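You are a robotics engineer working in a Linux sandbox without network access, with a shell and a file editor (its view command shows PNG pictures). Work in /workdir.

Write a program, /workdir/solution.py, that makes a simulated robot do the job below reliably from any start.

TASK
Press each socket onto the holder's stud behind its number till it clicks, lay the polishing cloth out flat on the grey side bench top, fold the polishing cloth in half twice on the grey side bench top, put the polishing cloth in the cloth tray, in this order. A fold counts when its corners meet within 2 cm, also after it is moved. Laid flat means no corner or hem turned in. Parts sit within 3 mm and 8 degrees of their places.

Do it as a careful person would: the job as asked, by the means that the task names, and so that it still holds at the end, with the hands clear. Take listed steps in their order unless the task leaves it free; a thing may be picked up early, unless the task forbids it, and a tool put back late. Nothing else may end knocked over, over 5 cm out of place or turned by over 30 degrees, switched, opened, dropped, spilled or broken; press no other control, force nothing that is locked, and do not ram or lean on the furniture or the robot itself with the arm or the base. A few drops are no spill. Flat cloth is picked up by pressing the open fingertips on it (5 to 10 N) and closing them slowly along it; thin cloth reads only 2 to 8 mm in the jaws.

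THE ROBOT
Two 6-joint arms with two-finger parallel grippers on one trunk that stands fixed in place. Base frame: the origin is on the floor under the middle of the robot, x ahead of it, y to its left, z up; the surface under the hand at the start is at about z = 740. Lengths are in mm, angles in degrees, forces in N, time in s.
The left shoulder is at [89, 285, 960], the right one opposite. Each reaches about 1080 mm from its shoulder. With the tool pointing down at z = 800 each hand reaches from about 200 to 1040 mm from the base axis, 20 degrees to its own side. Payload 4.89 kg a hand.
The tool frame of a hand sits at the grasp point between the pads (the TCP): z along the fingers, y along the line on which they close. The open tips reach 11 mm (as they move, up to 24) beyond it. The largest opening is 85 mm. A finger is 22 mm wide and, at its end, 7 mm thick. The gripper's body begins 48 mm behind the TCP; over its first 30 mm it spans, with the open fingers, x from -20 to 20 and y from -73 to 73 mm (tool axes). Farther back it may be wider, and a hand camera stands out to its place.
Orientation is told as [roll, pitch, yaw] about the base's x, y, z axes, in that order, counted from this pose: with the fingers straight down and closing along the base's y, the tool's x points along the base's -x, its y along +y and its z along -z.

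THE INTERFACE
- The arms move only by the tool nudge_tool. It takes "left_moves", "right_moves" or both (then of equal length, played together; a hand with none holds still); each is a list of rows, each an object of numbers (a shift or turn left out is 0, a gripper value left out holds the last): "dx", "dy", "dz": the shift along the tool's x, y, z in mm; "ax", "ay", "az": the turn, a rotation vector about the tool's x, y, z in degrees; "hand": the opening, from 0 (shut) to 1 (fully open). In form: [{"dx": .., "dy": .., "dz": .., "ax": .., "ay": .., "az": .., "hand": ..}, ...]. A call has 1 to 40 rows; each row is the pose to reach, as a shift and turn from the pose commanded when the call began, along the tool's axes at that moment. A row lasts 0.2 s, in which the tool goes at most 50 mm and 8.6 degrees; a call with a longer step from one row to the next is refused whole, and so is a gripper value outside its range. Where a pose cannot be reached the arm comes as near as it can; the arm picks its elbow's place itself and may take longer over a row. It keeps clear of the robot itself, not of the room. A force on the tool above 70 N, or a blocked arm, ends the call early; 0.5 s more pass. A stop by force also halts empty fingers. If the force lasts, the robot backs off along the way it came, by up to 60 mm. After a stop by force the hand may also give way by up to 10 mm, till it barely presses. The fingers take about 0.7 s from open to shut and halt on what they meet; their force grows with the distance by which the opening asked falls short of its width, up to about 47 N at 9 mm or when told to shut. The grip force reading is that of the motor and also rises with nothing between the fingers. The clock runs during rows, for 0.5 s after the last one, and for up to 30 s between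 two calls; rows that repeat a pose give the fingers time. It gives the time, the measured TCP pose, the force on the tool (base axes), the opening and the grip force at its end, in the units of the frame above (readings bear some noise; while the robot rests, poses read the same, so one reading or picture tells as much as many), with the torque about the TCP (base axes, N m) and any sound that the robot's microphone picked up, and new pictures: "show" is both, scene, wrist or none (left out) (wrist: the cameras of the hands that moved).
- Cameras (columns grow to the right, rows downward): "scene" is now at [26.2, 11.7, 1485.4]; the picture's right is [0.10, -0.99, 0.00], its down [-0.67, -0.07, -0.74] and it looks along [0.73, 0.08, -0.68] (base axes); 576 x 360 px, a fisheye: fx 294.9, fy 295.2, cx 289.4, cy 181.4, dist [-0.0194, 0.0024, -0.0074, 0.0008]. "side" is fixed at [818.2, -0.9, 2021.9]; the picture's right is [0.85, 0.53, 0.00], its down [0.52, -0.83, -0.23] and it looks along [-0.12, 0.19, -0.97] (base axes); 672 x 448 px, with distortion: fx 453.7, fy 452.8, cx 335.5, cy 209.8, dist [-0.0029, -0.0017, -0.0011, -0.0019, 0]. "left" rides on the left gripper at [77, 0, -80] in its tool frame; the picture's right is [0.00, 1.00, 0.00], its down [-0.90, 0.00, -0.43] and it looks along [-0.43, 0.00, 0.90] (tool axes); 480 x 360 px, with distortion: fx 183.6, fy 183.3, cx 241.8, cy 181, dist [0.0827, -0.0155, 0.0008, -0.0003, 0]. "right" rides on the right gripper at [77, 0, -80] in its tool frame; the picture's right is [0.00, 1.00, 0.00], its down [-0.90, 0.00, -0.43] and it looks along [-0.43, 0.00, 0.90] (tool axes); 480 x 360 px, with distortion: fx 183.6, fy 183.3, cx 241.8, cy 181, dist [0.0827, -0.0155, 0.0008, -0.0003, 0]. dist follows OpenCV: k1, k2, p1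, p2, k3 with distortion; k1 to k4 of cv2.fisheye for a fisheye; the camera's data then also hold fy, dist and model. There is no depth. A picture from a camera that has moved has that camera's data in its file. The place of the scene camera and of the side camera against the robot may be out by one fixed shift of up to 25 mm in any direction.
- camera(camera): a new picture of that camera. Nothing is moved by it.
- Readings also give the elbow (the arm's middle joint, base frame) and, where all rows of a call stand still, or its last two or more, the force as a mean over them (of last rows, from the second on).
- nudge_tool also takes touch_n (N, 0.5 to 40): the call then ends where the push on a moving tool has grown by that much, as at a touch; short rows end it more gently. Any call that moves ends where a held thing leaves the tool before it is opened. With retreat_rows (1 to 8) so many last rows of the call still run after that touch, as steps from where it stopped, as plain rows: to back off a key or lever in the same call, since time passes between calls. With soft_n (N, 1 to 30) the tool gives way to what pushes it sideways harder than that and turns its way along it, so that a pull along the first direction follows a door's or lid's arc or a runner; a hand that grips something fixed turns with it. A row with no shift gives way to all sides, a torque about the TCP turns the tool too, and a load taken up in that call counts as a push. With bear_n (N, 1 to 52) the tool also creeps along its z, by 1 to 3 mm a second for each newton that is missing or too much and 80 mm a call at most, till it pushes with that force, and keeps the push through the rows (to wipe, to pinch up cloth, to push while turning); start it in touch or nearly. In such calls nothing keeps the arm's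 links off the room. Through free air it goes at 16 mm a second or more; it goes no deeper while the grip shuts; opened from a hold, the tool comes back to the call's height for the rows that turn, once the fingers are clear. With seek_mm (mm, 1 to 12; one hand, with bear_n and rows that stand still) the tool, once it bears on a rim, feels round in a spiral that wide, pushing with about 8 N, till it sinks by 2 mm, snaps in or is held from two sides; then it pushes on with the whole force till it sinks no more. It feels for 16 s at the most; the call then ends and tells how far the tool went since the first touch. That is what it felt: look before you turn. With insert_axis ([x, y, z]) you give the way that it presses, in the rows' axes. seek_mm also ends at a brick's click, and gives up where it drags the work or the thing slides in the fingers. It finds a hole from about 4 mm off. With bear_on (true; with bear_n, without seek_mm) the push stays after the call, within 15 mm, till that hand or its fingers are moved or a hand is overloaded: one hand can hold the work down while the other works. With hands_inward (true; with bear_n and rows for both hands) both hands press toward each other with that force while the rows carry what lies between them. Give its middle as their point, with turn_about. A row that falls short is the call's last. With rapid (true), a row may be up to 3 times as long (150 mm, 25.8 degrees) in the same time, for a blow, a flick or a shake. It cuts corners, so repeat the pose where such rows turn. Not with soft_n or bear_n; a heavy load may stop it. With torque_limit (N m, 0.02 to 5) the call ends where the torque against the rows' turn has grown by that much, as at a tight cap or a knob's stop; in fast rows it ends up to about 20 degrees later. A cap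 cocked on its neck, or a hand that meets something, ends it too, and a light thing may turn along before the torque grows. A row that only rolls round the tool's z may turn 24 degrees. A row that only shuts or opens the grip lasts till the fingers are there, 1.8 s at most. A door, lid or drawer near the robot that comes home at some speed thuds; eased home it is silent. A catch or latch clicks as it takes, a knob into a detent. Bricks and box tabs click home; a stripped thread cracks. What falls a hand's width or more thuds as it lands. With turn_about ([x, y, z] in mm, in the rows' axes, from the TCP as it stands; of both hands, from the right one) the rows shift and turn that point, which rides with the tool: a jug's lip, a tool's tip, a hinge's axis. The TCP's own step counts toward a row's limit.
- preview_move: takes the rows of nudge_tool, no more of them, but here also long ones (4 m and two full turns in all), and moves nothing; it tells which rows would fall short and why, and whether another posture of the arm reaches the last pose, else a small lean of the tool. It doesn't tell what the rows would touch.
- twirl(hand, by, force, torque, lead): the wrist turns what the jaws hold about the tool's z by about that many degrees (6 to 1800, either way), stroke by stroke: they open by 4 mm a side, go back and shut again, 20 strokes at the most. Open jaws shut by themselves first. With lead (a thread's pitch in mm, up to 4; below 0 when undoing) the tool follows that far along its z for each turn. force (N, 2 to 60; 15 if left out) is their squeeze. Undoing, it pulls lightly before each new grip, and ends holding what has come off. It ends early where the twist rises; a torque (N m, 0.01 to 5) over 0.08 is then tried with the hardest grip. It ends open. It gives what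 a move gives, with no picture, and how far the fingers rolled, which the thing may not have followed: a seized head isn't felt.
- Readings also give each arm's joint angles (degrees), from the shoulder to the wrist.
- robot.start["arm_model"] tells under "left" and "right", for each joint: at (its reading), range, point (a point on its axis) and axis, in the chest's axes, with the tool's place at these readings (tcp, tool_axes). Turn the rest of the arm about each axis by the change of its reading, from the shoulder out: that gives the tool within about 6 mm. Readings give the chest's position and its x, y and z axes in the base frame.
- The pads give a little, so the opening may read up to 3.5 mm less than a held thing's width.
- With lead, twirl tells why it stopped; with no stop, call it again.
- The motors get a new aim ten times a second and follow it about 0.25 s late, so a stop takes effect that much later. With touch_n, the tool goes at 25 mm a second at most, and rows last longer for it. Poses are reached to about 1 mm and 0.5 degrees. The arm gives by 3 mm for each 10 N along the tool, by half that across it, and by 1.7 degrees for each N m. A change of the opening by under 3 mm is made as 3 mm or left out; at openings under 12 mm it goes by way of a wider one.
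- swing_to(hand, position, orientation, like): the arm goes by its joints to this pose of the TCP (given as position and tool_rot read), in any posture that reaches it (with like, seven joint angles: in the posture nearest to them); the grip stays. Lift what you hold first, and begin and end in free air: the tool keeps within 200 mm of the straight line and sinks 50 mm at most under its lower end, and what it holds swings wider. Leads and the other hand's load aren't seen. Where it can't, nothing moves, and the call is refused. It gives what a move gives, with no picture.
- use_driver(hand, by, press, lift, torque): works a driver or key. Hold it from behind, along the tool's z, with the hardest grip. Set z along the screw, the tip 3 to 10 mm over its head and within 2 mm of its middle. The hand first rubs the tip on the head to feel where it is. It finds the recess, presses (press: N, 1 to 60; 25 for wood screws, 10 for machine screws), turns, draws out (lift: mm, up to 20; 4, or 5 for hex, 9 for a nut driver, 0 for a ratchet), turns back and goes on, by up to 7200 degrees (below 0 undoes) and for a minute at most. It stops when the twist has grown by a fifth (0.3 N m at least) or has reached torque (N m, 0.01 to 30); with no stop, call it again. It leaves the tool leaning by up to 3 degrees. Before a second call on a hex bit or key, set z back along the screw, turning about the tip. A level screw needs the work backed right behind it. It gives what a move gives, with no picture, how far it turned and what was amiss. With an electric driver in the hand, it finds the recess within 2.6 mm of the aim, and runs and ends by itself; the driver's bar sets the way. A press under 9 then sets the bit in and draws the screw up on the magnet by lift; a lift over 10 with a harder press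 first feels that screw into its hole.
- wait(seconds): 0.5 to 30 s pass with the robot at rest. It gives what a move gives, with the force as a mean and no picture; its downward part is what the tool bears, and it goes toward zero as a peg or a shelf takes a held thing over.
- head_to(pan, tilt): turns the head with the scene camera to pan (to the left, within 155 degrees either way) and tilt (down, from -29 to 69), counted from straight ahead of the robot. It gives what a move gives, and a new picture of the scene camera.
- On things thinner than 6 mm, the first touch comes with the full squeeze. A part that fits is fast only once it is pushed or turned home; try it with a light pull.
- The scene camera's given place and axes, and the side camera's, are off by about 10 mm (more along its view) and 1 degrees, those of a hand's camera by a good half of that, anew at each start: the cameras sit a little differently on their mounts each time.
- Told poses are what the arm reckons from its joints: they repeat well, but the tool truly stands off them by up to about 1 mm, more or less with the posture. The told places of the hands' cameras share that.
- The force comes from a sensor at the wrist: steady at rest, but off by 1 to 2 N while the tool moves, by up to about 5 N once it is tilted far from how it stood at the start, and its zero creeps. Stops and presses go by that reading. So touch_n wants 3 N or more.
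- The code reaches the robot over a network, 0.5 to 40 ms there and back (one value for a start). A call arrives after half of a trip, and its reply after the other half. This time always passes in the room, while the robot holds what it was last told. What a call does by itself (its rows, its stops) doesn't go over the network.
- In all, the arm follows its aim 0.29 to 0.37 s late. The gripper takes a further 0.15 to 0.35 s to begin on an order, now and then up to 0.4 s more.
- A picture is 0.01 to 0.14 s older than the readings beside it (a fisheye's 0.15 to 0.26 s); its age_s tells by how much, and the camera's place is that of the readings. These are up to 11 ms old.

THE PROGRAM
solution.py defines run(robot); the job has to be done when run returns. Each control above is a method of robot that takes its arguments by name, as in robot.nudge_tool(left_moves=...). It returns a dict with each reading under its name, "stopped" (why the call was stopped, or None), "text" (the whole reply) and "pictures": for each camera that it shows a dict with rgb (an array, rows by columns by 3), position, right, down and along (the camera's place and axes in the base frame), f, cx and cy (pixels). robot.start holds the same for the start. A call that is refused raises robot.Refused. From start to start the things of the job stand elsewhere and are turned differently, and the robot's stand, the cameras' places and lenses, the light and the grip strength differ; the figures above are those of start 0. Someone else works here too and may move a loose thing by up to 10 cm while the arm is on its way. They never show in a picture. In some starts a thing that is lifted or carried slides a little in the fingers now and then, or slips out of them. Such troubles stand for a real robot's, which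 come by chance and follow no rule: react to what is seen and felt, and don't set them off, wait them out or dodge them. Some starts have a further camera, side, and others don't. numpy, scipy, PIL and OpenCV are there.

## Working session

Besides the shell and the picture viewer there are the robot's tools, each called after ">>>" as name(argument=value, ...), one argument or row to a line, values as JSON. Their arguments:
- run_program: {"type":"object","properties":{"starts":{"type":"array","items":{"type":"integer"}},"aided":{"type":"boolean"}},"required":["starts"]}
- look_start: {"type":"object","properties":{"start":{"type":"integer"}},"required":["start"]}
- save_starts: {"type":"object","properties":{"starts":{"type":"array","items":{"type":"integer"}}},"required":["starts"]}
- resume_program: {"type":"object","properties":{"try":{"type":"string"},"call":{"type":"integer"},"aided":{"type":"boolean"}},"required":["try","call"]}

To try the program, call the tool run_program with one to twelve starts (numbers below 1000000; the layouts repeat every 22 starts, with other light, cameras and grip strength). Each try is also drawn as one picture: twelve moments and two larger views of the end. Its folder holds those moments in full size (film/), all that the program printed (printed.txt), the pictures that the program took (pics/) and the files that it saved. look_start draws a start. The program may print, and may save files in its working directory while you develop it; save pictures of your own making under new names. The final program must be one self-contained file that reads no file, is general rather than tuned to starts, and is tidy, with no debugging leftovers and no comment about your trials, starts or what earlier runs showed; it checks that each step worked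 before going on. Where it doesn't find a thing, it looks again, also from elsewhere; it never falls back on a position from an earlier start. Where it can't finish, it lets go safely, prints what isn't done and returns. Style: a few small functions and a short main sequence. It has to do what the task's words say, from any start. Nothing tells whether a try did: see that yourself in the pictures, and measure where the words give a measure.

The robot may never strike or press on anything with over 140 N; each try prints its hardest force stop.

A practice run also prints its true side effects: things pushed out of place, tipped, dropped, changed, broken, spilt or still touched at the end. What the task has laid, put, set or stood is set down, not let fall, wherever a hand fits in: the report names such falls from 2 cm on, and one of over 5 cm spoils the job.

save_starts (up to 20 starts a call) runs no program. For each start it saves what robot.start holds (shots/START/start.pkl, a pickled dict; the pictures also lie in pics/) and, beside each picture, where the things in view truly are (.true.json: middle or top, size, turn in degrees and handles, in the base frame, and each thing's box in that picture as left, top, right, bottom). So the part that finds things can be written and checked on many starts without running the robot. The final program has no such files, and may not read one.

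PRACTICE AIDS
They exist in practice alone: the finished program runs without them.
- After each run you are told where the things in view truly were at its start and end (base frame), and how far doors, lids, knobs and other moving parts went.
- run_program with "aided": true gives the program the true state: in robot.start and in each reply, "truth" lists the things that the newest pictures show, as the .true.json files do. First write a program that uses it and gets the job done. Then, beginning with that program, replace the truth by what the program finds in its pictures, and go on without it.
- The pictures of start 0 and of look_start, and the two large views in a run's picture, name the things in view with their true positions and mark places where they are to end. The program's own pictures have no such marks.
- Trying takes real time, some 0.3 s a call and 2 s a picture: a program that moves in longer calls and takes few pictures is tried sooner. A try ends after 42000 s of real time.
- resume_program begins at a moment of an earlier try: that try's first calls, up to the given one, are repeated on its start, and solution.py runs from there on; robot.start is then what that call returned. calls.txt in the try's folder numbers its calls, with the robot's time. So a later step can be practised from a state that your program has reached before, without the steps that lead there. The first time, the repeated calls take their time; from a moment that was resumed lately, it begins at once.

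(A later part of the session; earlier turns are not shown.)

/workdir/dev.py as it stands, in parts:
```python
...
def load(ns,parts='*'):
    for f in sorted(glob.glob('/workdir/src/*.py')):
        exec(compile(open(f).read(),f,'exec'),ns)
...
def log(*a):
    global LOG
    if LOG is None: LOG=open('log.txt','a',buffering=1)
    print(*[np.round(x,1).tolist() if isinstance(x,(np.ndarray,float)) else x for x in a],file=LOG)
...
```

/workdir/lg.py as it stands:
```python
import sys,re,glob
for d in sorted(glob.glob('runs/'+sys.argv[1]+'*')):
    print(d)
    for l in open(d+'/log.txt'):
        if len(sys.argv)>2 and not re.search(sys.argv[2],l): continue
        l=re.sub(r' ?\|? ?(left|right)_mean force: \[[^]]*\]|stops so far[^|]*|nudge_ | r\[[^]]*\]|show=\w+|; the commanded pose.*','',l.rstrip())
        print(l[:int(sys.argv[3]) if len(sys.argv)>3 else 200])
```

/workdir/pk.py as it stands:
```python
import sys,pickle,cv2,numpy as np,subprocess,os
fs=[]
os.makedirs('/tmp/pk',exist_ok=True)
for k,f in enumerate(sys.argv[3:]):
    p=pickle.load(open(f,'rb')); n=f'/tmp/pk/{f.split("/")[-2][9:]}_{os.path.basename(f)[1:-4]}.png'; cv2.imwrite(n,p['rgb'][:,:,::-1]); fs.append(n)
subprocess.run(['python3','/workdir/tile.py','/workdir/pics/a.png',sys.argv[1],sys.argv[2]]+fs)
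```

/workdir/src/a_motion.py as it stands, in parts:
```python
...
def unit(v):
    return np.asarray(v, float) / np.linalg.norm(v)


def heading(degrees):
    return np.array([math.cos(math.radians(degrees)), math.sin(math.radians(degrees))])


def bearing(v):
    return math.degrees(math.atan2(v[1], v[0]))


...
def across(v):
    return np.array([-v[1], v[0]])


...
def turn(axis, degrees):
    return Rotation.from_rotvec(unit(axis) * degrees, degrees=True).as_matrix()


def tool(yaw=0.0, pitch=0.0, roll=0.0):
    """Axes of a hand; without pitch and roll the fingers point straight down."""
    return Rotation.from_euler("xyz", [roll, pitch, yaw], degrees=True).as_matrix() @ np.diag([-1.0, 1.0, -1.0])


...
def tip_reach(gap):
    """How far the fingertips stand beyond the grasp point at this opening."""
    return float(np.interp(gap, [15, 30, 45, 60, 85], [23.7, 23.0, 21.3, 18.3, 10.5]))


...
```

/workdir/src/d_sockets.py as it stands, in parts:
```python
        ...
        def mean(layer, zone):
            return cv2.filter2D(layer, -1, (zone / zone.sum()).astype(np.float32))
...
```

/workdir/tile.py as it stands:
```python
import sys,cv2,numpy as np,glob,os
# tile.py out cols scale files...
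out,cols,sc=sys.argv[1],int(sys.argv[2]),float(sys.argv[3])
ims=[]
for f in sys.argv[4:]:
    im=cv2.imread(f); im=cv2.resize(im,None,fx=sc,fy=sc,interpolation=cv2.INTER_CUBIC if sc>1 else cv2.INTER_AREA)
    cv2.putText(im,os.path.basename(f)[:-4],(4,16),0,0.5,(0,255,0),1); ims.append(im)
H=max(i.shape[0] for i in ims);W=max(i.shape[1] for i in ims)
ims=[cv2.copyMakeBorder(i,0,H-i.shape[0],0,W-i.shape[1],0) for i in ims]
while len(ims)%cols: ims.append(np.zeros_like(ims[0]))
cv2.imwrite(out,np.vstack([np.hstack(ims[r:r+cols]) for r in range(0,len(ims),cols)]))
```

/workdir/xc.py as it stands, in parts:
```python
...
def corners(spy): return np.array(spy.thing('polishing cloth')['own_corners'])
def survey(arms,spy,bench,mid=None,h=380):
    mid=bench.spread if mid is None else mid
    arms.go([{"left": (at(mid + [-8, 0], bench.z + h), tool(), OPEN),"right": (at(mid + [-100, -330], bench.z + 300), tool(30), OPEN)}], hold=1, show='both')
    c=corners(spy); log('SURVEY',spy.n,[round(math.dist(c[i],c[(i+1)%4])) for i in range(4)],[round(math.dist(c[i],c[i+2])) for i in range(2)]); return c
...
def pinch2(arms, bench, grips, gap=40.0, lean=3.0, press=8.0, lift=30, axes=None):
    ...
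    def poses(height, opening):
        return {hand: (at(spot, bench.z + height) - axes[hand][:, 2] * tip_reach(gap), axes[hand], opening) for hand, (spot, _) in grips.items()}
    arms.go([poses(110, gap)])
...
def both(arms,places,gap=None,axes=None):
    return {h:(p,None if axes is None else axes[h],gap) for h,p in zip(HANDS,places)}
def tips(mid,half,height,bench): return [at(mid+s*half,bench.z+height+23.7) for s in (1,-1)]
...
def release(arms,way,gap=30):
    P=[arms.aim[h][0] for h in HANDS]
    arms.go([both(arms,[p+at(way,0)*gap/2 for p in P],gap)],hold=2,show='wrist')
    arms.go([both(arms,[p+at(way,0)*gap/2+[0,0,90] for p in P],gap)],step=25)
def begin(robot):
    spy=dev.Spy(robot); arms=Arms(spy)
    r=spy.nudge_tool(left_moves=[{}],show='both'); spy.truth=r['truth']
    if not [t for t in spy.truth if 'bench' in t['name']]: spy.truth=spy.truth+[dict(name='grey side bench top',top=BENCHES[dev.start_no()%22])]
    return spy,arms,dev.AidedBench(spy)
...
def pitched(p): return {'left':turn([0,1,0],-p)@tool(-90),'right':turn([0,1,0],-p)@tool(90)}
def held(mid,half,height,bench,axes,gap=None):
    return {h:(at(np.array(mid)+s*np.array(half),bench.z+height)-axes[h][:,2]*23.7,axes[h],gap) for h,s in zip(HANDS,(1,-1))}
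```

>>> resume_program(
  try="007_start4",
  call=46,
  aided=true,
)

```text
start 4: the program ran to its end; ended at 154 s after 11 calls; force stops 0; side effects: none; picture: runs/017_start4/film.png
truly, at the start (base frame, mm): ten millimetre socket middle [620.0, 449.0, 763.0], turned -90.0 degrees; eleven millimetre socket middle [680.0, 425.0, 763.0], turned -53.0 degrees; twelve millimetre socket middle [620.0, 303.0, 763.0], turned -16.0 degrees; thirteen millimetre socket middle [680.0, 328.0, 763.0], turned 21.0 degrees; fourteen millimetre socket middle [680.0, 522.0, 763.0], turned 58.0 degrees; fifteen millimetre socket middle [620.0, 352.0, 763.0], turned 95.0 degrees; seventeen millimetre socket middle [680.0, 376.0, 763.0], turned 132.0 degrees; nineteen millimetre socket middle [620.0, 400.0, 763.0], turned 169.0 degrees; twenty-one millimetre socket middle [680.0, 473.0, 763.0], turned -154.0 degrees; twenty-two millimetre socket middle [620.0, 497.0, 763.0], turned -117.0 degrees; twenty-four millimetre socket middle [680.0, 279.0, 763.0], turned -80.0 degrees; polishing cloth middle [750.0, 8.0, 760.0], its own corners [[759.0, 138.0, 741.0], [740.0, 18.0, 741.0], [692.0, -115.0, 741.0], [739.0, -96.0, 752.0]], 20% lying open; grey side bench top top [863.0, 95.0, 740.0], turned -90.0 degrees; cloth tray inside top [718.0, -279.0, 744.0], turned -80.0 degrees; draining pan middle [650.0, 400.0, 746.0], turned -90.0 degrees; socket holder middle [820.0, 375.0, 751.0], turned -90.0 degrees
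truly, at the end (base frame, mm): ten millimetre socket middle [620.0, 449.0, 763.0], turned -90.0 degrees; eleven millimetre socket middle [680.0, 425.0, 763.0], turned -53.0 degrees; twelve millimetre socket middle [620.0, 303.0, 763.0], turned -16.0 degrees; thirteen millimetre socket middle [680.0, 328.0, 763.0], turned 21.0 degrees; fourteen millimetre socket middle [680.0, 522.0, 763.0], turned 58.0 degrees; fifteen millimetre socket middle [620.0, 352.0, 763.0], turned 95.0 degrees; seventeen millimetre socket middle [680.0, 376.0, 763.0], turned 132.0 degrees; nineteen millimetre socket middle [620.0, 400.0, 763.0], turned 169.0 degrees; twenty-one millimetre socket middle [680.0, 473.0, 763.0], turned -154.0 degrees; twenty-two millimetre socket middle [620.0, 497.0, 763.0], turned -117.0 degrees; twenty-four millimetre socket middle [680.0, 279.0, 763.0], turned -80.0 degrees; polishing cloth middle [711.0, 44.0, 741.0], its own corners [[553.0, 219.0, 741.0], [874.0, 193.0, 752.0], [869.0, -129.0, 758.0], [542.0, -114.0, 741.0]], 99% lying open; grey side bench top top [863.0, 95.0, 740.0], turned -90.0 degrees; cloth tray inside top [717.0, -318.0, 744.0], turned -80.0 degrees; cloth tray middle [717.0, -318.0, 757.0], turned -80.0 degrees
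```

```bash
cd /workdir; python lg.py 017 'CLOTH|SURV|PINCH|#(9|10) ' 200; python pk.py 3 1.0 runs/017_start4/p00{7_scene,8_left,8_scene,9_left}.pkl runs/017_start4/p011_{left,scene}.pkl
```

```text
runs/017_start4
    CLOTH [[603, 227, 741], [857, 178, 742], [844, -124, 757], [587, -107, 741]] 0.9 761.0
    CLOTH [[621, 226, 741], [848, 181, 742], [832, -126, 755], [603, -103, 741]] 0.8 760.0
PINCH [2.3, 2.3]
    CLOTH [[926, 216, 1074], [962, 192, 788], [962, -121, 788], [925, -112, 1073]] 0.1 1086.0
    CLOTH [[584, 216, 755], [879, 198, 752], [881, -123, 758], [583, -112, 755]] 0.9 771.0
#9  t=149.2 (4s) L[560.6,199.0,778.4] F[0.0,-0.2,-0.7] g30.4/0 R[561.4,-99.7,778.7] F[0.7,0.8,-0.4] g30.4/0 
    CLOTH [[553, 219, 741], [874, 193, 752], [869, -129, 758], [542, -114, 741]] 1.0 758.0
#10  t=150.7 (2s) L[561.3,199.6,868.4] F[-1.1,0.3,-0.5] g30.4/0 R[561.9,-99.8,868.7] F[0.3,0.5,-0.5] g30.4/0
SURVEY 11 [322, 322, 328, 333] [470, 452]
```

View /workdir/pics/a.png

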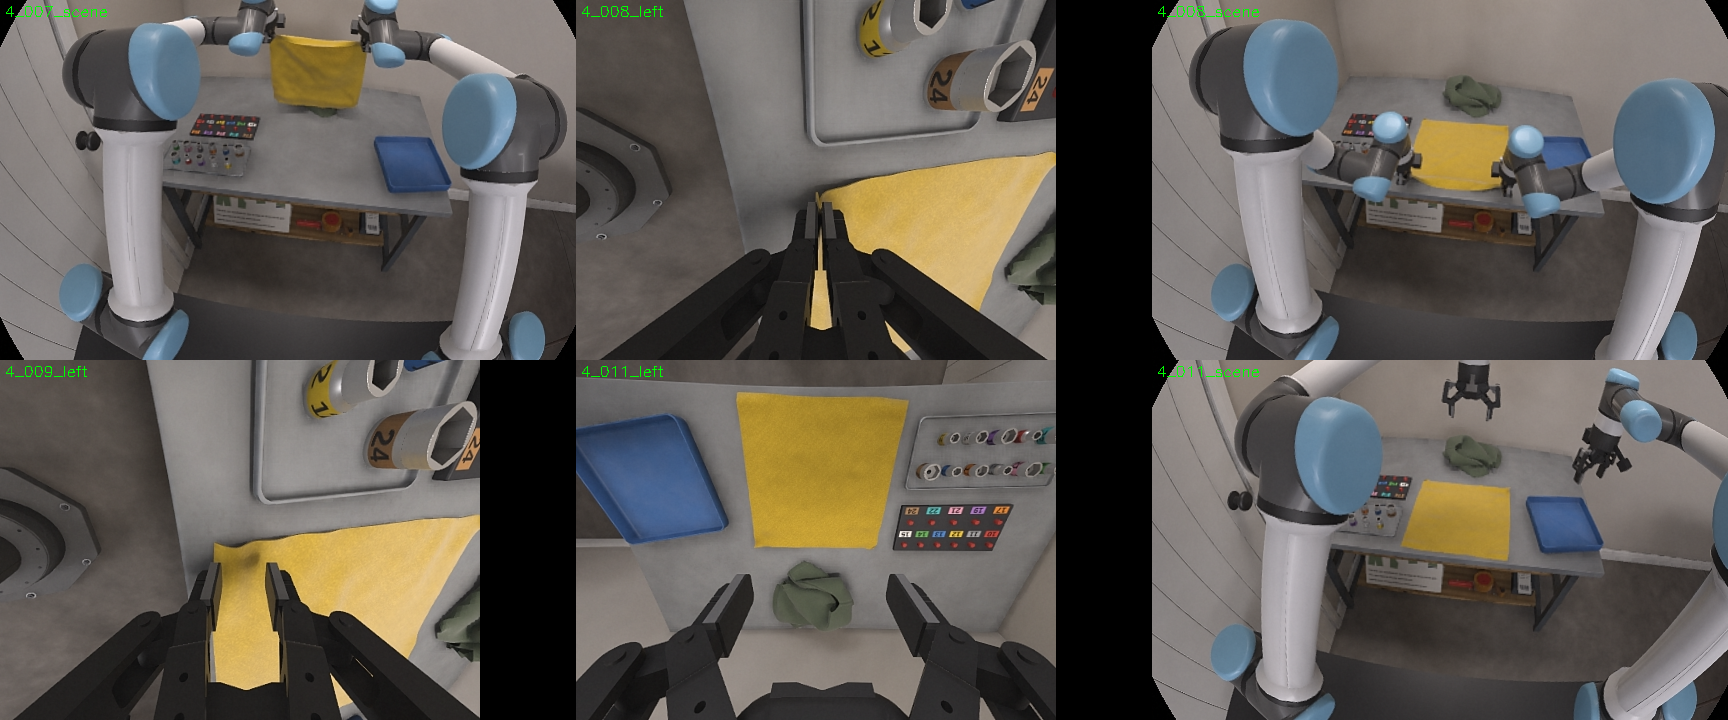

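```bash
cd /workdir; tail -1 runs/017_start4/calls.txt; cat > solution.py <<'E'
import sys; sys.path.insert(0,'/workdir')
from xc import *
def run(robot):
    spy,arms,bench=begin(robot); f=bench.front
    c=corners(spy)[:,:2]; m=c.mean(0)
    W={'left':(c[1],unit(c[1]-m)),'right':(c[2],unit(c[2]-m))}
    def P(s,h): return {k:(at(p+o*s,bench.z+h+23.7),tool(-45 if k=='left' else 45),0) for k,(p,o) in W.items()}
    arms.go([P(-55,100),P(-55,4)],step=25)
    arms.go([P(5,3)],step=10,hold=2,show='both')
    arms.go([P(5,100)],step=25,show='both')
    c=corners(spy)[:,:2]
    l,r=(c[0]+c[1])/2,(c[2]+c[3])/2; e=unit(l-r); out=across(e)
    pinch2(arms,bench,{'left':(l-e*15,out),'right':(r+e*15,out)},44,lean=0)
    l,r=(arms.aim[h][0][:2] for h in HANDS); span=math.dist(l,r); half=np.array([0,span/2-1]); y=bench.spread[1]; x0=(l+r)[0]/2-f
    arms.go([both(arms,tips((l+r)/2,(l-r)/2,30,bench),0)],step=15,show='wrist')
    assert arms.go([held((f+x,y),half,h,bench,pitched(p)) for x,h,p in ((x0,185,0),(90,185,0))],step=15,hold=4,show='both')
    assert arms.go([held((f+x,y),half,h,bench,pitched(p)) for x,h,p in ((90,155,0),(150,95,0),(230,35,-15),(265,12,-15))],step=12,show='both')
    release(arms,np.array([1,0]))
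    c=survey(arms,spy,bench)
E
```

```text
57 153.9 s nudge_tool
```

>>> resume_program(
  try="017_start4",
  call=57,
  aided=true,
)

```text
start 4: the program ran to its end; ended at 193 s after 14 calls; force stops 0; side effects: none; picture: runs/018_start4/film.png
truly, at the start (base frame, mm): ten millimetre socket middle [620.0, 449.0, 763.0], turned -90.0 degrees; eleven millimetre socket middle [680.0, 425.0, 763.0], turned -53.0 degrees; twelve millimetre socket middle [620.0, 303.0, 763.0], turned -16.0 degrees; thirteen millimetre socket middle [680.0, 328.0, 763.0], turned 21.0 degrees; fourteen millimetre socket middle [680.0, 522.0, 763.0], turned 58.0 degrees; fifteen millimetre socket middle [620.0, 352.0, 763.0], turned 95.0 degrees; seventeen millimetre socket middle [680.0, 376.0, 763.0], turned 132.0 degrees; nineteen millimetre socket middle [620.0, 400.0, 763.0], turned 169.0 degrees; twenty-one millimetre socket middle [680.0, 473.0, 763.0], turned -154.0 degrees; twenty-two millimetre socket middle [620.0, 497.0, 763.0], turned -117.0 degrees; twenty-four millimetre socket middle [680.0, 279.0, 763.0], turned -80.0 degrees; polishing cloth middle [750.0, 8.0, 760.0], its own corners [[759.0, 138.0, 741.0], [740.0, 18.0, 741.0], [692.0, -115.0, 741.0], [739.0, -96.0, 752.0]], 20% lying open; grey side bench top top [863.0, 95.0, 740.0], turned -90.0 degrees; cloth tray inside top [718.0, -279.0, 744.0], turned -80.0 degrees; draining pan middle [650.0, 400.0, 746.0], turned -90.0 degrees; socket holder middle [820.0, 375.0, 751.0], turned -90.0 degrees
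truly, at the end (base frame, mm): ten millimetre socket middle [620.0, 449.0, 763.0], turned -90.0 degrees; eleven millimetre socket middle [680.0, 425.0, 763.0], turned -53.0 degrees; twelve millimetre socket middle [620.0, 303.0, 763.0], turned -16.0 degrees; thirteen millimetre socket middle [680.0, 328.0, 763.0], turned 21.0 degrees; fourteen millimetre socket middle [680.0, 522.0, 763.0], turned 58.0 degrees; fifteen millimetre socket middle [620.0, 352.0, 763.0], turned 95.0 degrees; seventeen millimetre socket middle [680.0, 376.0, 763.0], turned 132.0 degrees; nineteen millimetre socket middle [620.0, 400.0, 763.0], turned 169.0 degrees; twenty-one millimetre socket middle [680.0, 473.0, 763.0], turned -154.0 degrees; twenty-two millimetre socket middle [620.0, 497.0, 763.0], turned -117.0 degrees; twenty-four millimetre socket middle [680.0, 279.0, 763.0], turned -80.0 degrees; polishing cloth middle [733.0, 40.0, 742.0], its own corners [[654.0, 207.0, 741.0], [673.0, 187.0, 741.0], [660.0, -134.0, 741.0], [659.0, -126.0, 743.0]], 51% lying open; grey side bench top top [863.0, 95.0, 740.0], turned -90.0 degrees; cloth tray inside top [717.0, -318.0, 744.0], turned -80.0 degrees; cloth tray middle [717.0, -318.0, 757.0], turned -80.0 degrees
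```

```bash
cd /workdir; python lg.py 018 'CLOTH|SURV|PINCH|bear' 200; ls runs/018_start4/*.pkl | xargs -n1 basename | tr '\n' ' '
```

```text
runs/018_start4
    CLOTH [[553, 219, 741], [874, 193, 752], [869, -129, 758], [542, -114, 741]] 1.0 758.0
    CLOTH [[563, 205, 741], [891, 191, 742], [888, -147, 741], [554, -126, 741]] 1.0 747.0
    CLOTH [[562, 205, 741], [890, 186, 750], [886, -146, 749], [554, -126, 741]] 1.0 751.0
#7  t=168.2 (7s) L[726.1,179.5,762.8] F[-0.5,0.6,6.8] g44.9/1 R[721.2,-120.6,764.1] F[-1.3,-0.4,6.9] g44.9/1 bear_n=8.0
#8  t=175.4 (43s) L[726.2,179.0,765.3] F[-1.8,0.9,8.1] g2.3/15 R[721.3,-120.1,766.2] F[-1.8,-0.6,8.4] g2.7/7 bear_n=8.0 
    CLOTH [[581, 207, 741], [872, 187, 750], [866, -145, 751], [575, -130, 741]] 0.9 762.0
PINCH [2.3, 2.7]
    CLOTH [[583, 205, 741], [869, 187, 750], [865, -144, 751], [576, -130, 741]] 0.9 782.0
    CLOTH [[620, 213, 771], [645, 199, 774], [640, -129, 773], [624, -122, 772]] 0.1 937.0
    CLOTH [[653, 210, 741], [673, 187, 741], [648, -131, 741], [648, -122, 743]] 0.5 764.0
    CLOTH [[654, 207, 741], [673, 187, 741], [660, -134, 741], [659, -126, 743]] 0.5 755.0
SURVEY 14 [28, 321, 8, 333] [341, 313]
p001_left.pkl p001_scene.pkl p003_left.pkl p003_right.pkl p003_scene.pkl p004_left.pkl p004_right.pkl p004_scene.pkl p008_left.pkl p008_right.pkl p009_left.pkl p009_right.pkl p010_left.pkl p010_right.pkl p010_scene.pkl p011_left.pkl p011_right.pkl p011_scene.pkl p012_left.pkl p012_right.pkl p014_left.pkl p014_right.pkl p014_scene.pkl 
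```

```bash
cd /workdir; python pk.py 3 0.9 runs/018_start4/p0{04_scene,10_left,10_scene,11_left,12_left,14_left}.pkl
```

```text
(no output)
```

View /workdir/pics/a.png

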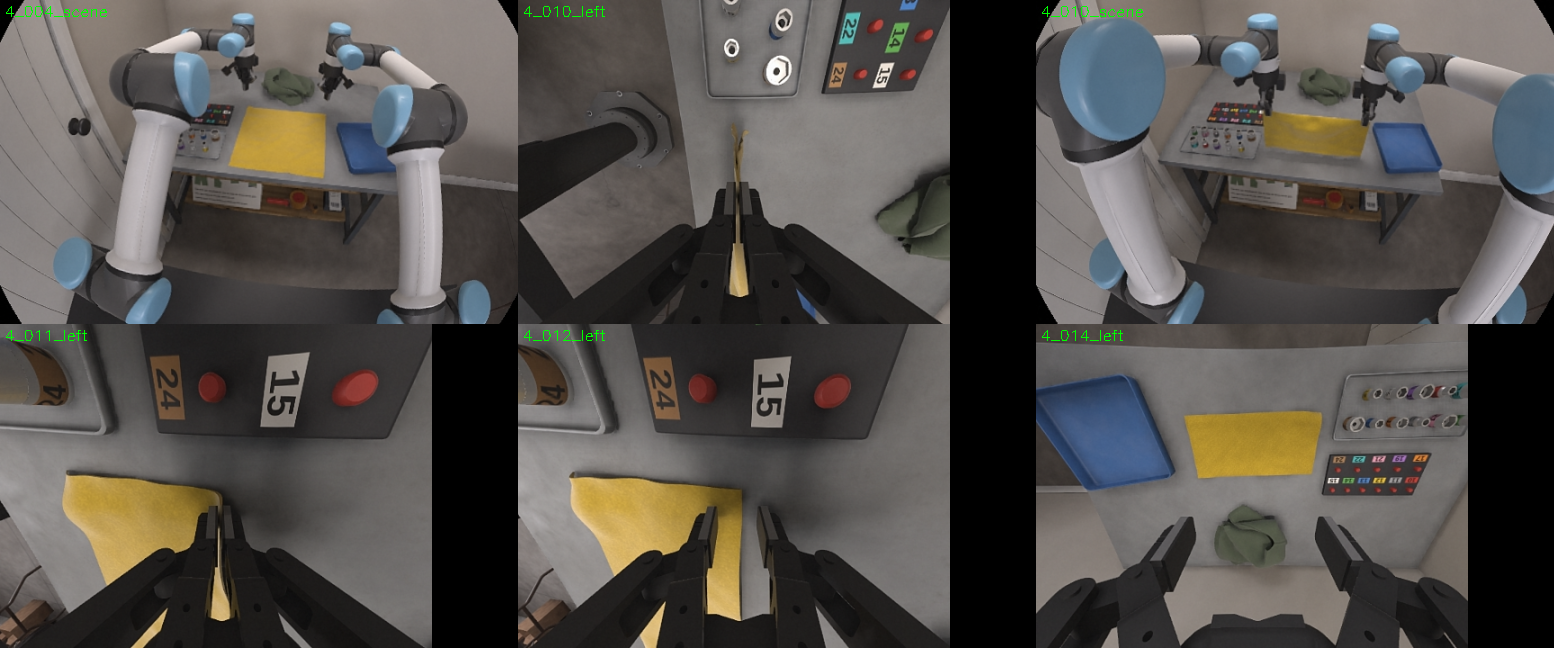

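```bash
cd /workdir; cat >> xc.py <<'E'
def leaned(axes,way,deg):
    """wrist leans towards way"""
    return turn(at(across(way),0),deg)@axes
def fold(arms,bench,ends,axes,start,way,drag,hang=147,gap=44,press=8,inset=14):
    e=unit(ends[0]-ends[1]); P=[ends[0]-e*inset,ends[1]+e*inset]
    pinch2(arms,bench,{h:(p,None) for h,p in zip(HANDS,P)},gap,axes=axes,press=press)
    mid=(P[0]+P[1])/2; half=(P[0]-P[1])/2-e*1
    arms.go([held(mid,half,40,bench,axes,0)],step=15,show='wrist')
    assert arms.go([held(mid,half,110,bench,axes),held(start,half,hang+35,bench,axes)],step=15,hold=3,show='both')
    la={h:leaned(a,way,15) for h,a in axes.items()}
    assert arms.go([held(start+way*s,half,h,bench,a) for s,h,a in ((0,hang+8,axes),(70,hang-50,axes),(hang+drag*0.4,35,la),(hang+drag,12,la))],step=12,show='both')
    release(arms,way)
def report(c):
    log('CORNERS',[round(math.dist(c[i],c[j])) for i,j in ((0,1),(1,2),(2,3),(3,0),(0,2),(1,3))])
E
cat > solution.py <<'E'
import sys; sys.path.insert(0,'/workdir')
from xc import *
def run(robot):
    spy,arms,bench=begin(robot); f=bench.front
    c=corners(spy)[:,:2]
    far,near=(c[1]+c[2])/2,(c[0]+c[3])/2; yaw=bearing(far-near); way=heading(yaw-90)
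    arms.go([both(arms,[at(far,900),at(near+[0,-150],900)])])
    fold(arms,bench,[far,near],{'left':tool(yaw),'right':tool(yaw)},(far+near)/2-way*140,way,90)
    c=survey(arms,spy,bench)[:,:2]; report(c)
    far,near=(c[1]+c[2])/2,(c[0]+c[3])/2; yaw=bearing(far-near); way=heading(yaw)
    l=(far+near)/2; r=l+heading(yaw-90)*165
    arms.go([both(arms,[at(l+[0,60],950),at(r+[0,-60],950)],44,{'left':tool(-90),'right':tool(90)})])
    fold(arms,bench,[l,r],{'left':tool(yaw-90),'right':tool(yaw+90)},(l+r)/2-way*130,way,90)
    arms.go([both(arms,[arms.aim['left'][0]+[0,60,50],arms.aim['right'][0]+[0,-120,50]])])
    c=survey(arms,spy,bench); report(c)
E
```

```text
(no output)
```

>>> resume_program(
  try="018_start4",
  call=61,
  aided=true,
)

```text
start 4: the program crashed; ended at 192 s after 9 calls; force stops 0; side effects: sk cloth is still touched; picture: runs/019_start4/film.png
truly, at the start (base frame, mm): ten millimetre socket middle [620.0, 449.0, 763.0], turned -90.0 degrees; eleven millimetre socket middle [680.0, 425.0, 763.0], turned -53.0 degrees; twelve millimetre socket middle [620.0, 303.0, 763.0], turned -16.0 degrees; thirteen millimetre socket middle [680.0, 328.0, 763.0], turned 21.0 degrees; fourteen millimetre socket middle [680.0, 522.0, 763.0], turned 58.0 degrees; fifteen millimetre socket middle [620.0, 352.0, 763.0], turned 95.0 degrees; seventeen millimetre socket middle [680.0, 376.0, 763.0], turned 132.0 degrees; nineteen millimetre socket middle [620.0, 400.0, 763.0], turned 169.0 degrees; twenty-one millimetre socket middle [680.0, 473.0, 763.0], turned -154.0 degrees; twenty-two millimetre socket middle [620.0, 497.0, 763.0], turned -117.0 degrees; twenty-four millimetre socket middle [680.0, 279.0, 763.0], turned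 -80.0 degrees; polishing cloth middle [750.0, 8.0, 760.0], its own corners [[759.0, 138.0, 741.0], [740.0, 18.0, 741.0], [692.0, -115.0, 741.0], [739.0, -96.0, 752.0]], 20% lying open; grey side bench top top [863.0, 95.0, 740.0], turned -90.0 degrees; cloth tray inside top [718.0, -279.0, 744.0], turned -80.0 degrees; draining pan middle [650.0, 400.0, 746.0], turned -90.0 degrees; socket holder middle [820.0, 375.0, 751.0], turned -90.0 degrees
truly, at the end (base frame, mm): ten millimetre socket middle [620.0, 449.0, 763.0], turned -90.0 degrees; eleven millimetre socket middle [680.0, 425.0, 763.0], turned -53.0 degrees; twelve millimetre socket middle [620.0, 303.0, 763.0], turned -16.0 degrees; thirteen millimetre socket middle [680.0, 328.0, 763.0], turned 21.0 degrees; fourteen millimetre socket middle [680.0, 522.0, 763.0], turned 58.0 degrees; fifteen millimetre socket middle [620.0, 352.0, 763.0], turned 95.0 degrees; seventeen millimetre socket middle [680.0, 376.0, 763.0], turned 132.0 degrees; nineteen millimetre socket middle [620.0, 400.0, 763.0], turned 169.0 degrees; twenty-one millimetre socket middle [680.0, 473.0, 763.0], turned -154.0 degrees; twenty-two millimetre socket middle [620.0, 497.0, 763.0], turned -117.0 degrees; twenty-four millimetre socket middle [680.0, 279.0, 763.0], turned -80.0 degrees; polishing cloth middle [725.0, 80.0, 754.0], its own corners [[565.0, 168.0, 742.0], [890.0, 142.0, 751.0], [899.0, 111.0, 741.0], [572.0, 164.0, 743.0]], 43% lying open; grey side bench top top [863.0, 95.0, 740.0], turned -90.0 degrees; cloth tray inside top [717.0, -318.0, 744.0], turned -80.0 degrees; green work shorts middle [1051.0, 34.0, 770.0], its own corners (two of the hem, then the upper outer ends) [[1002.0, 43.0, 741.0], [1006.0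, -69.0, 741.0], [1124.0, -90.0, 744.0], [1148.0, 52.0, 743.0]], the middle of its top edge [1074.0, -46.0, 741.0], 19% lying open; socket holder middle [820.0, 375.0, 751.0], turned -90.0 degrees
Traceback (most recent call last):
  File "solution.py", line 8, in run
    fold(arms,bench,[far,near],{'left':tool(yaw),'right':tool(yaw)},(far+near)/2-way*140,way,90)
    ~~~~^^^^^^^^^^^^^^^^^^^^^^^^^^^^^^^^^^^^^^^^^^^^^^^^^^^^^^^^^^^^^^^^^^^^^^^^^^^^^^^^^^^^^^^^
  File "/workdir/xc.py", line 52, in fold
    assert arms.go([held(start+way*s,half,h,bench,a) for s,h,a in ((0,hang+8,axes),(70,hang-50,axes),(hang+drag*0.4,35,la),(hang+drag,12,la))],step=12,show='both')
           ~~~~~~~^^^^^^^^^^^^^^^^^^^^^^^^^^^^^^^^^^^^^^^^^^^^^^^^^^^^^^^^^^^^^^^^^^^^^^^^^^^^^^^^^^^^^^^^^^^^^^^^^^^^^^^^^^^^^^^^^^^^^^^^^^^^^^^^^^^^^^^^^^^^^^^^^
AssertionError
```

```bash
cd /workdir; python lg.py 019 'CLOTH|CORN|PINCH|reach|stop' 240; ls runs/019_start4/*.pkl | xargs -n1 basename | tr '\n' ' '
```

```text
runs/019_start4
    CLOTH [[562, 205, 741], [890, 186, 750], [886, -146, 749], [554, -126, 741]] 1.0 751.0
#2  t=167.0 (4s) L[886.4,43.2,895.4] F[0.0,-0.1,0.4] g0.0/30 R[558.6,-111.4,900.0] F[0.3,0.4,0.1] g0.0/30 left hand out of reach, approached as far as the arm can: row 8 (row 8: joint 3 at its end (1 is at the shoulder); short by 23.0 mm an
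    CLOTH [[561, 189, 741], [891, 165, 750], [886, -128, 750], [555, -108, 741]] 0.9 758.0
PINCH [2.7, 2.7]
    CLOTH [[562, 182, 741], [891, 157, 750], [884, -124, 751], [554, -103, 741]] 0.9 791.0
    CLOTH [[562, 187, 765], [888, 187, 773], [892, 133, 767], [572, 178, 766]] 0.1 933.0
#9  t=191.5 (32s) L[871.6,18.9,817.3] F[0.8,0.9,-0.1] g2.7/12 R[571.8,28.5,816.3] F[-0.5,-0.2,0.3] g2.7/4  left hand out of reach, approached as far as the arm can: row 19 (row 19: joint 3 at its end (1 is at the shoulder); short by 9.0 mm 
    CLOTH [[565, 168, 742], [890, 142, 751], [899, 111, 741], [572, 164, 743]] 0.4 809.0
p001_left.pkl p001_scene.pkl p006_left.pkl p006_right.pkl p007_left.pkl p007_right.pkl p008_left.pkl p008_right.pkl p008_scene.pkl p009_left.pkl p009_right.pkl p009_scene.pkl 
```

```bash
cd /workdir; python - <<'E'
import pickle,numpy as np
s=pickle.load(open('shots/4/start.pkl','rb'))
for h in ('left','right'):
    m=s['arm_model'][h]
    for j in (m['joints'] if isinstance(m,dict) and 'joints' in m else m): print(h,j)
print([k for k in s['arm_model']['left']] if isinstance(s['arm_model']['left'],dict) else '')
E
grep -h "out of reach" runs/019_start4/log.txt | sed 's/.*out of reach//' | cut -c1-260
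```

```text
left at
left range
left point
left axis
left slides
left tcp
left tool_axes
right at
right range
right point
right axis
right slides
right tcp
right tool_axes
['at', 'range', 'point', 'axis', 'slides', 'tcp', 'tool_axes']
, approached as far as the arm can: row 8 (row 8: joint 3 at its end (1 is at the shoulder); short by 23.0 mm and 0.0 degrees)
, approached as far as the arm can: row 19 (row 19: joint 3 at its end (1 is at the shoulder); short by 9.0 mm and 1.0 degrees)
```

```bash
cd /workdir; python - <<'E'
import pickle,numpy as np
s=pickle.load(open('shots/4/start.pkl','rb'))
for h in ('left','right'):
    m=s['arm_model'][h]
    for k in ('at','range','point','axis','tcp'): print(h,k,np.round(m[k],2 if k=='axis' else 0).tolist())
E
python - <<'E'
import pickle,glob
for f in ['runs/019_start4/p009_left.pkl','runs/016_start4/p008_left.pkl']:
    r=pickle.load(open('/workdir/'+f,'rb'))['reading']; print(r['left_position'],r['left_joint angles'],r['right_position'],r['right_joint angles'])
E
```

```text
left at [-8.0, 12.0, 0.0, 100.0, 112.0, 90.0, -8.0]
left range [[-170.0, 170.0], [-95.0, 112.0], [0.0, 0.0], [2.0, 164.0], [-66.0, 273.0], [-170.0, 170.0], [-175.0, 175.0]]
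left point [[60.0, 420.0, 0.0], [80.0, 284.0, 0.0], [80.0, 284.0, 0.0], [146.0, 426.0, 416.0], [506.0, 479.0, 269.0], [524.0, 353.0, 269.0], [623.0, 368.0, 169.0]]
left axis [[0.0, 0.0, -1.0], [-0.15, 0.99, 0.0], [0.0, 0.0, 0.0], [-0.15, 0.99, 0.0], [0.15, -0.99, 0.0], [0.99, 0.15, -0.0], [0.0, 0.0, 1.0]]
left tcp [623.0, 368.0, 27.0]
right at [13.0, 11.0, 0.0, 86.0, 97.0, 90.0, 13.0]
right range [[-170.0, 170.0], [-95.0, 112.0], [0.0, 0.0], [2.0, 164.0], [-66.0, 273.0], [-170.0, 170.0], [-175.0, 175.0]]
right point [[60.0, -420.0, 0.0], [28.0, -286.0, 0.0], [28.0, -286.0, 0.0], [136.0, -395.0, 417.0], [515.0, -304.0, 370.0], [485.0, -181.0, 370.0], [583.0, -157.0, 270.0]]
right axis [[0.0, 0.0, 1.0], [-0.23, 0.97, 0.0], [0.0, 0.0, 0.0], [-0.23, 0.97, 0.0], [0.23, -0.97, 0.0], [-0.97, -0.23, -0.0], [0.0, 0.0, -1.0]]
right tcp [583.0, -157.0, 128.0]
[871.6, 18.9, 817.3] [20.1, 81.1, 0.0, 3.9, 82.5, 98.7, 16.8] [571.8, 28.5, 816.3] [26.8, 35.4, 0.0, 96.1, 136.2, 81.5, 30.5]
[836.6, 185.5, 1118.7] [7.3, 52.4, 0.0, 16.4, 68.4, 90.0, -82.9] [825.5, -108.7, 1112.1] [12.8, 60.7, 0.0, 1.0, 61.7, 89.9, -77.2]
```

```bash
cd /workdir; python - <<'E'
import json,glob
out=[]
for i in range(22):
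    th={}
    for f in glob.glob(f'shots/{i}/pics/*.true.json'):
        for t in json.load(open(f))['things']: th[t['name']]=t
    b=th['grey side bench top']; t=th.get('cloth tray inside') or th.get('cloth tray')
    b=b.get('top') or b.get('centre'); c=t.get('top') or t.get('centre')
    out.append(f"{i}:({b[0]:.0f},{b[1]:.0f}) T({c[0]-b[0]:.0f},{c[1]-b[1]:.0f},{t['yaw']+90:.0f})")
print(' '.join(out))
E
python - <<'E'
s=open('/workdir/xc.py').read()
s+='''
def in_reach(hand, tip, axes):
    """These axes, with the wrist leaned towards the arm's base as far as is needed to get the fingertips there."""
    base = np.array([60.0, 420.0 if hand == "left" else -420.0, 960.0])
    for lean in range(0, 60, 2):
        leaned = turn(at(across(unit(base[:2] - tip[:2])), 0), lean) @ axes
        wrist = tip - 266 * leaned[:, 2] - base
        outward = leaned[:2, 2] @ unit(wrist[:2])
        if math.hypot(math.sqrt(wrist[:2] @ wrist[:2] - 136 ** 2) - 100 * math.sqrt(1 - outward ** 2), wrist[2] - 100 * outward) < 800:
            break
    return leaned
def held(mid,half,height,bench,axes,gap=None):
    out={}
    for h,s in zip(HANDS,(1,-1)):
        tip=at(np.array(mid)+s*np.array(half),bench.z+height); a=in_reach(h,tip,axes[h]); out[h]=(tip-a[:,2]*23.7,a,gap)
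    return out
'''
s=s.replace('''        return {hand: (at(spot, bench.z + height) - axes[hand][:, 2] * tip_reach(gap), axes[hand], opening) for hand, (spot, _) in grips.items()}''',
'''        A={hand:in_reach(hand,at(spot,bench.z+height),axes[hand]) for hand,(spot,_) in grips.items()}
        return {hand: (at(spot, bench.z + height) - A[hand][:, 2] * tip_reach(gap), A[hand], opening) for hand, (spot, _) in grips.items()}''')
s=s.replace('''    arms.go([both(arms,[p+at(way,0)*gap/2+[0,0,90] for p in P],gap)],step=25)''','''    arms.go([both(arms,[p+at(way,0)*gap/2+[-10,0,70] for p in P],gap)],step=25)''')
s=s.replace("la={h:leaned(a,way,15) for h,a in axes.items()}","la=axes")
open('/workdir/xc.py','w').write(s)
E
cat > solution.py <<'E'
import sys; sys.path.insert(0,'/workdir')
from xc import *
def run(robot):
    spy,arms,bench=begin(robot); f=bench.front
    c=corners(spy)[:,:2]
    far,near=(c[1]+c[2])/2,(c[0]+c[3])/2; yaw=bearing(far-near); way=heading(yaw+90)
    arms.go([both(arms,[at(far+[-80,100],900),at(near+[0,-150],900)])])
    fold(arms,bench,[far,near],{'left':tool(yaw),'right':tool(yaw)},(far+near)/2-way*100,way,100)
    c=survey(arms,spy,bench)[:,:2]; report(c)
    far,near=(c[1]+c[2])/2,(c[0]+c[3])/2; yaw=bearing(far-near); way=heading(yaw)
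    r=(far+near)/2; l=r+heading(yaw+90)*165
    arms.go([both(arms,[at(l+[0,60],950),at(r+[0,-60],950)],44,{'left':tool(-90),'right':tool(90)})])
    fold(arms,bench,[l,r],{'left':tool(yaw-90),'right':tool(yaw+90)},(l+r)/2-way*130,way,100)
    arms.go([both(arms,[arms.aim['left'][0]+[0,60,50],arms.aim['right'][0]+[0,-120,50]])])
    c=survey(arms,spy,bench); report(c)
E
```

```text
0:(863,95) T(-144,-346,-23) 1:(913,145) T(-141,-376,13) 2:(863,145) T(-130,-300,-4) 3:(863,45) T(-126,-360,-12) 4:(863,95) T(-145,-374,10) 5:(913,145) T(-148,-350,-8) 6:(813,45) T(-134,-328,25) 7:(863,95) T(-141,-374,-13) 8:(813,45) T(-139,-356,31) 9:(863,45) T(-151,-315,26) 10:(813,95) T(-130,-321,22) 11:(863,45) T(-178,-338,2) 12:(863,45) T(-137,-272,-2) 13:(863,45) T(-158,-312,-10) 14:(813,95) T(-161,-386,-1) 15:(763,45) T(-189,-383,4) 16:(813,145) T(-133,-339,-20) 17:(863,95) T(-159,-348,1) 18:(863,45) T(-180,-356,-5) 19:(763,95) T(-152,-372,22) 20:(863,45) T(-181,-375,2) 21:(863,45) T(-157,-370,-12)
```

>>> resume_program(
  try="018_start4",
  call=61,
  aided=true,
)

```text
start 4: the program ran to its end; ended at 233 s after 24 calls; force stops 0; side effects: none; picture: runs/020_start4/film.png
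truly, at the start (base frame, mm): ten millimetre socket middle [620.0, 449.0, 763.0], turned -90.0 degrees; eleven millimetre socket middle [680.0, 425.0, 763.0], turned -53.0 degrees; twelve millimetre socket middle [620.0, 303.0, 763.0], turned -16.0 degrees; thirteen millimetre socket middle [680.0, 328.0, 763.0], turned 21.0 degrees; fourteen millimetre socket middle [680.0, 522.0, 763.0], turned 58.0 degrees; fifteen millimetre socket middle [620.0, 352.0, 763.0], turned 95.0 degrees; seventeen millimetre socket middle [680.0, 376.0, 763.0], turned 132.0 degrees; nineteen millimetre socket middle [620.0, 400.0, 763.0], turned 169.0 degrees; twenty-one millimetre socket middle [680.0, 473.0, 763.0], turned -154.0 degrees; twenty-two millimetre socket middle [620.0, 497.0, 763.0], turned -117.0 degrees; twenty-four millimetre socket middle [680.0, 279.0, 763.0], turned -80.0 degrees; polishing cloth middle [750.0, 8.0, 760.0], its own corners [[759.0, 138.0, 741.0], [740.0, 18.0, 741.0], [692.0, -115.0, 741.0], [739.0, -96.0, 752.0]], 20% lying open; grey side bench top top [863.0, 95.0, 740.0], turned -90.0 degrees; cloth tray inside top [718.0, -279.0, 744.0], turned -80.0 degrees; draining pan middle [650.0, 400.0, 746.0], turned -90.0 degrees; socket holder middle [820.0, 375.0, 751.0], turned -90.0 degrees
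truly, at the end (base frame, mm): ten millimetre socket middle [620.0, 449.0, 763.0], turned -90.0 degrees; eleven millimetre socket middle [680.0, 425.0, 763.0], turned -53.0 degrees; twelve millimetre socket middle [620.0, 303.0, 763.0], turned -16.0 degrees; thirteen millimetre socket middle [680.0, 328.0, 763.0], turned 21.0 degrees; fourteen millimetre socket middle [680.0, 522.0, 763.0], turned 58.0 degrees; fifteen millimetre socket middle [620.0, 352.0, 763.0], turned 95.0 degrees; seventeen millimetre socket middle [680.0, 376.0, 763.0], turned 132.0 degrees; nineteen millimetre socket middle [620.0, 400.0, 763.0], turned 169.0 degrees; twenty-one millimetre socket middle [680.0, 473.0, 763.0], turned -154.0 degrees; twenty-two millimetre socket middle [620.0, 497.0, 763.0], turned -117.0 degrees; twenty-four millimetre socket middle [680.0, 279.0, 763.0], turned -80.0 degrees; polishing cloth middle [772.0, 123.0, 749.0], its own corners [[658.0, 87.0, 753.0], [682.0, 90.0, 751.0], [705.0, 32.0, 746.0], [732.0, 21.0, 743.0]], 28% lying open; grey side bench top top [863.0, 95.0, 740.0], turned -90.0 degrees; cloth tray inside top [717.0, -318.0, 744.0], turned -80.0 degrees; cloth tray middle [717.0, -318.0, 757.0], turned -80.0 degrees
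```

```bash
cd /workdir; python lg.py 020 'CLOTH|CORN|PINCH|reach|stop' 240; ls runs/020_start4/*.pkl | xargs -n1 basename | tr '\n' ' '
```

```text
runs/020_start4
    CLOTH [[562, 205, 741], [890, 186, 750], [886, -146, 749], [554, -126, 741]] 1.0 751.0
    CLOTH [[561, 189, 741], [892, 165, 750], [886, -128, 750], [555, -107, 741]] 0.9 763.0
PINCH [2.3, 2.7]
    CLOTH [[562, 183, 741], [892, 157, 750], [885, -123, 750], [554, -103, 741]] 0.9 793.0
    CLOTH [[553, -69, 764], [878, -55, 775], [887, -96, 771], [561, -67, 765]] 0.1 936.0
    CLOTH [[550, 38, 741], [872, 35, 741], [893, 16, 749], [560, 35, 745]] 0.5 765.0
    CLOTH [[550, 49, 741], [872, 43, 741], [891, 23, 749], [559, 47, 745]] 0.5 753.0
CORNERS [322, 28, 333, 9, 342, 313]
    CLOTH [[566, 44, 743], [859, 50, 741], [878, 31, 749], [590, 34, 744]] 0.5 760.0
PINCH [3.1, 2.3]
    CLOTH [[569, 46, 744], [855, 56, 741], [873, 37, 751], [596, 34, 744]] 0.4 790.0
    CLOTH [[547, 103, 741], [608, 106, 741], [617, 43, 765], [577, 35, 791]] 0.1 933.0
    CLOTH [[652, 91, 752], [677, 93, 751], [696, 34, 745], [725, 22, 742]] 0.3 769.0
    CLOTH [[658, 87, 753], [682, 90, 751], [705, 32, 746], [732, 21, 743]] 0.3 775.0
CORNERS [24, 63, 29, 100, 73, 86]
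p001_left.pkl p001_scene.pkl p006_left.pkl p006_right.pkl p007_left.pkl p007_right.pkl p008_left.pkl p008_right.pkl p008_scene.pkl p009_left.pkl p009_right.pkl p009_scene.pkl p010_left.pkl p010_right.pkl p012_left.pkl p012_right.pkl p012_scene.pkl p017_left.pkl p017_right.pkl p018_left.pkl p018_right.pkl p019_left.pkl p019_right.pkl p019_scene.pkl p020_left.pkl p020_right.pkl p020_scene.pkl p021_left.pkl p021_right.pkl p024_left.pkl p024_right.pkl p024_scene.pkl 
```

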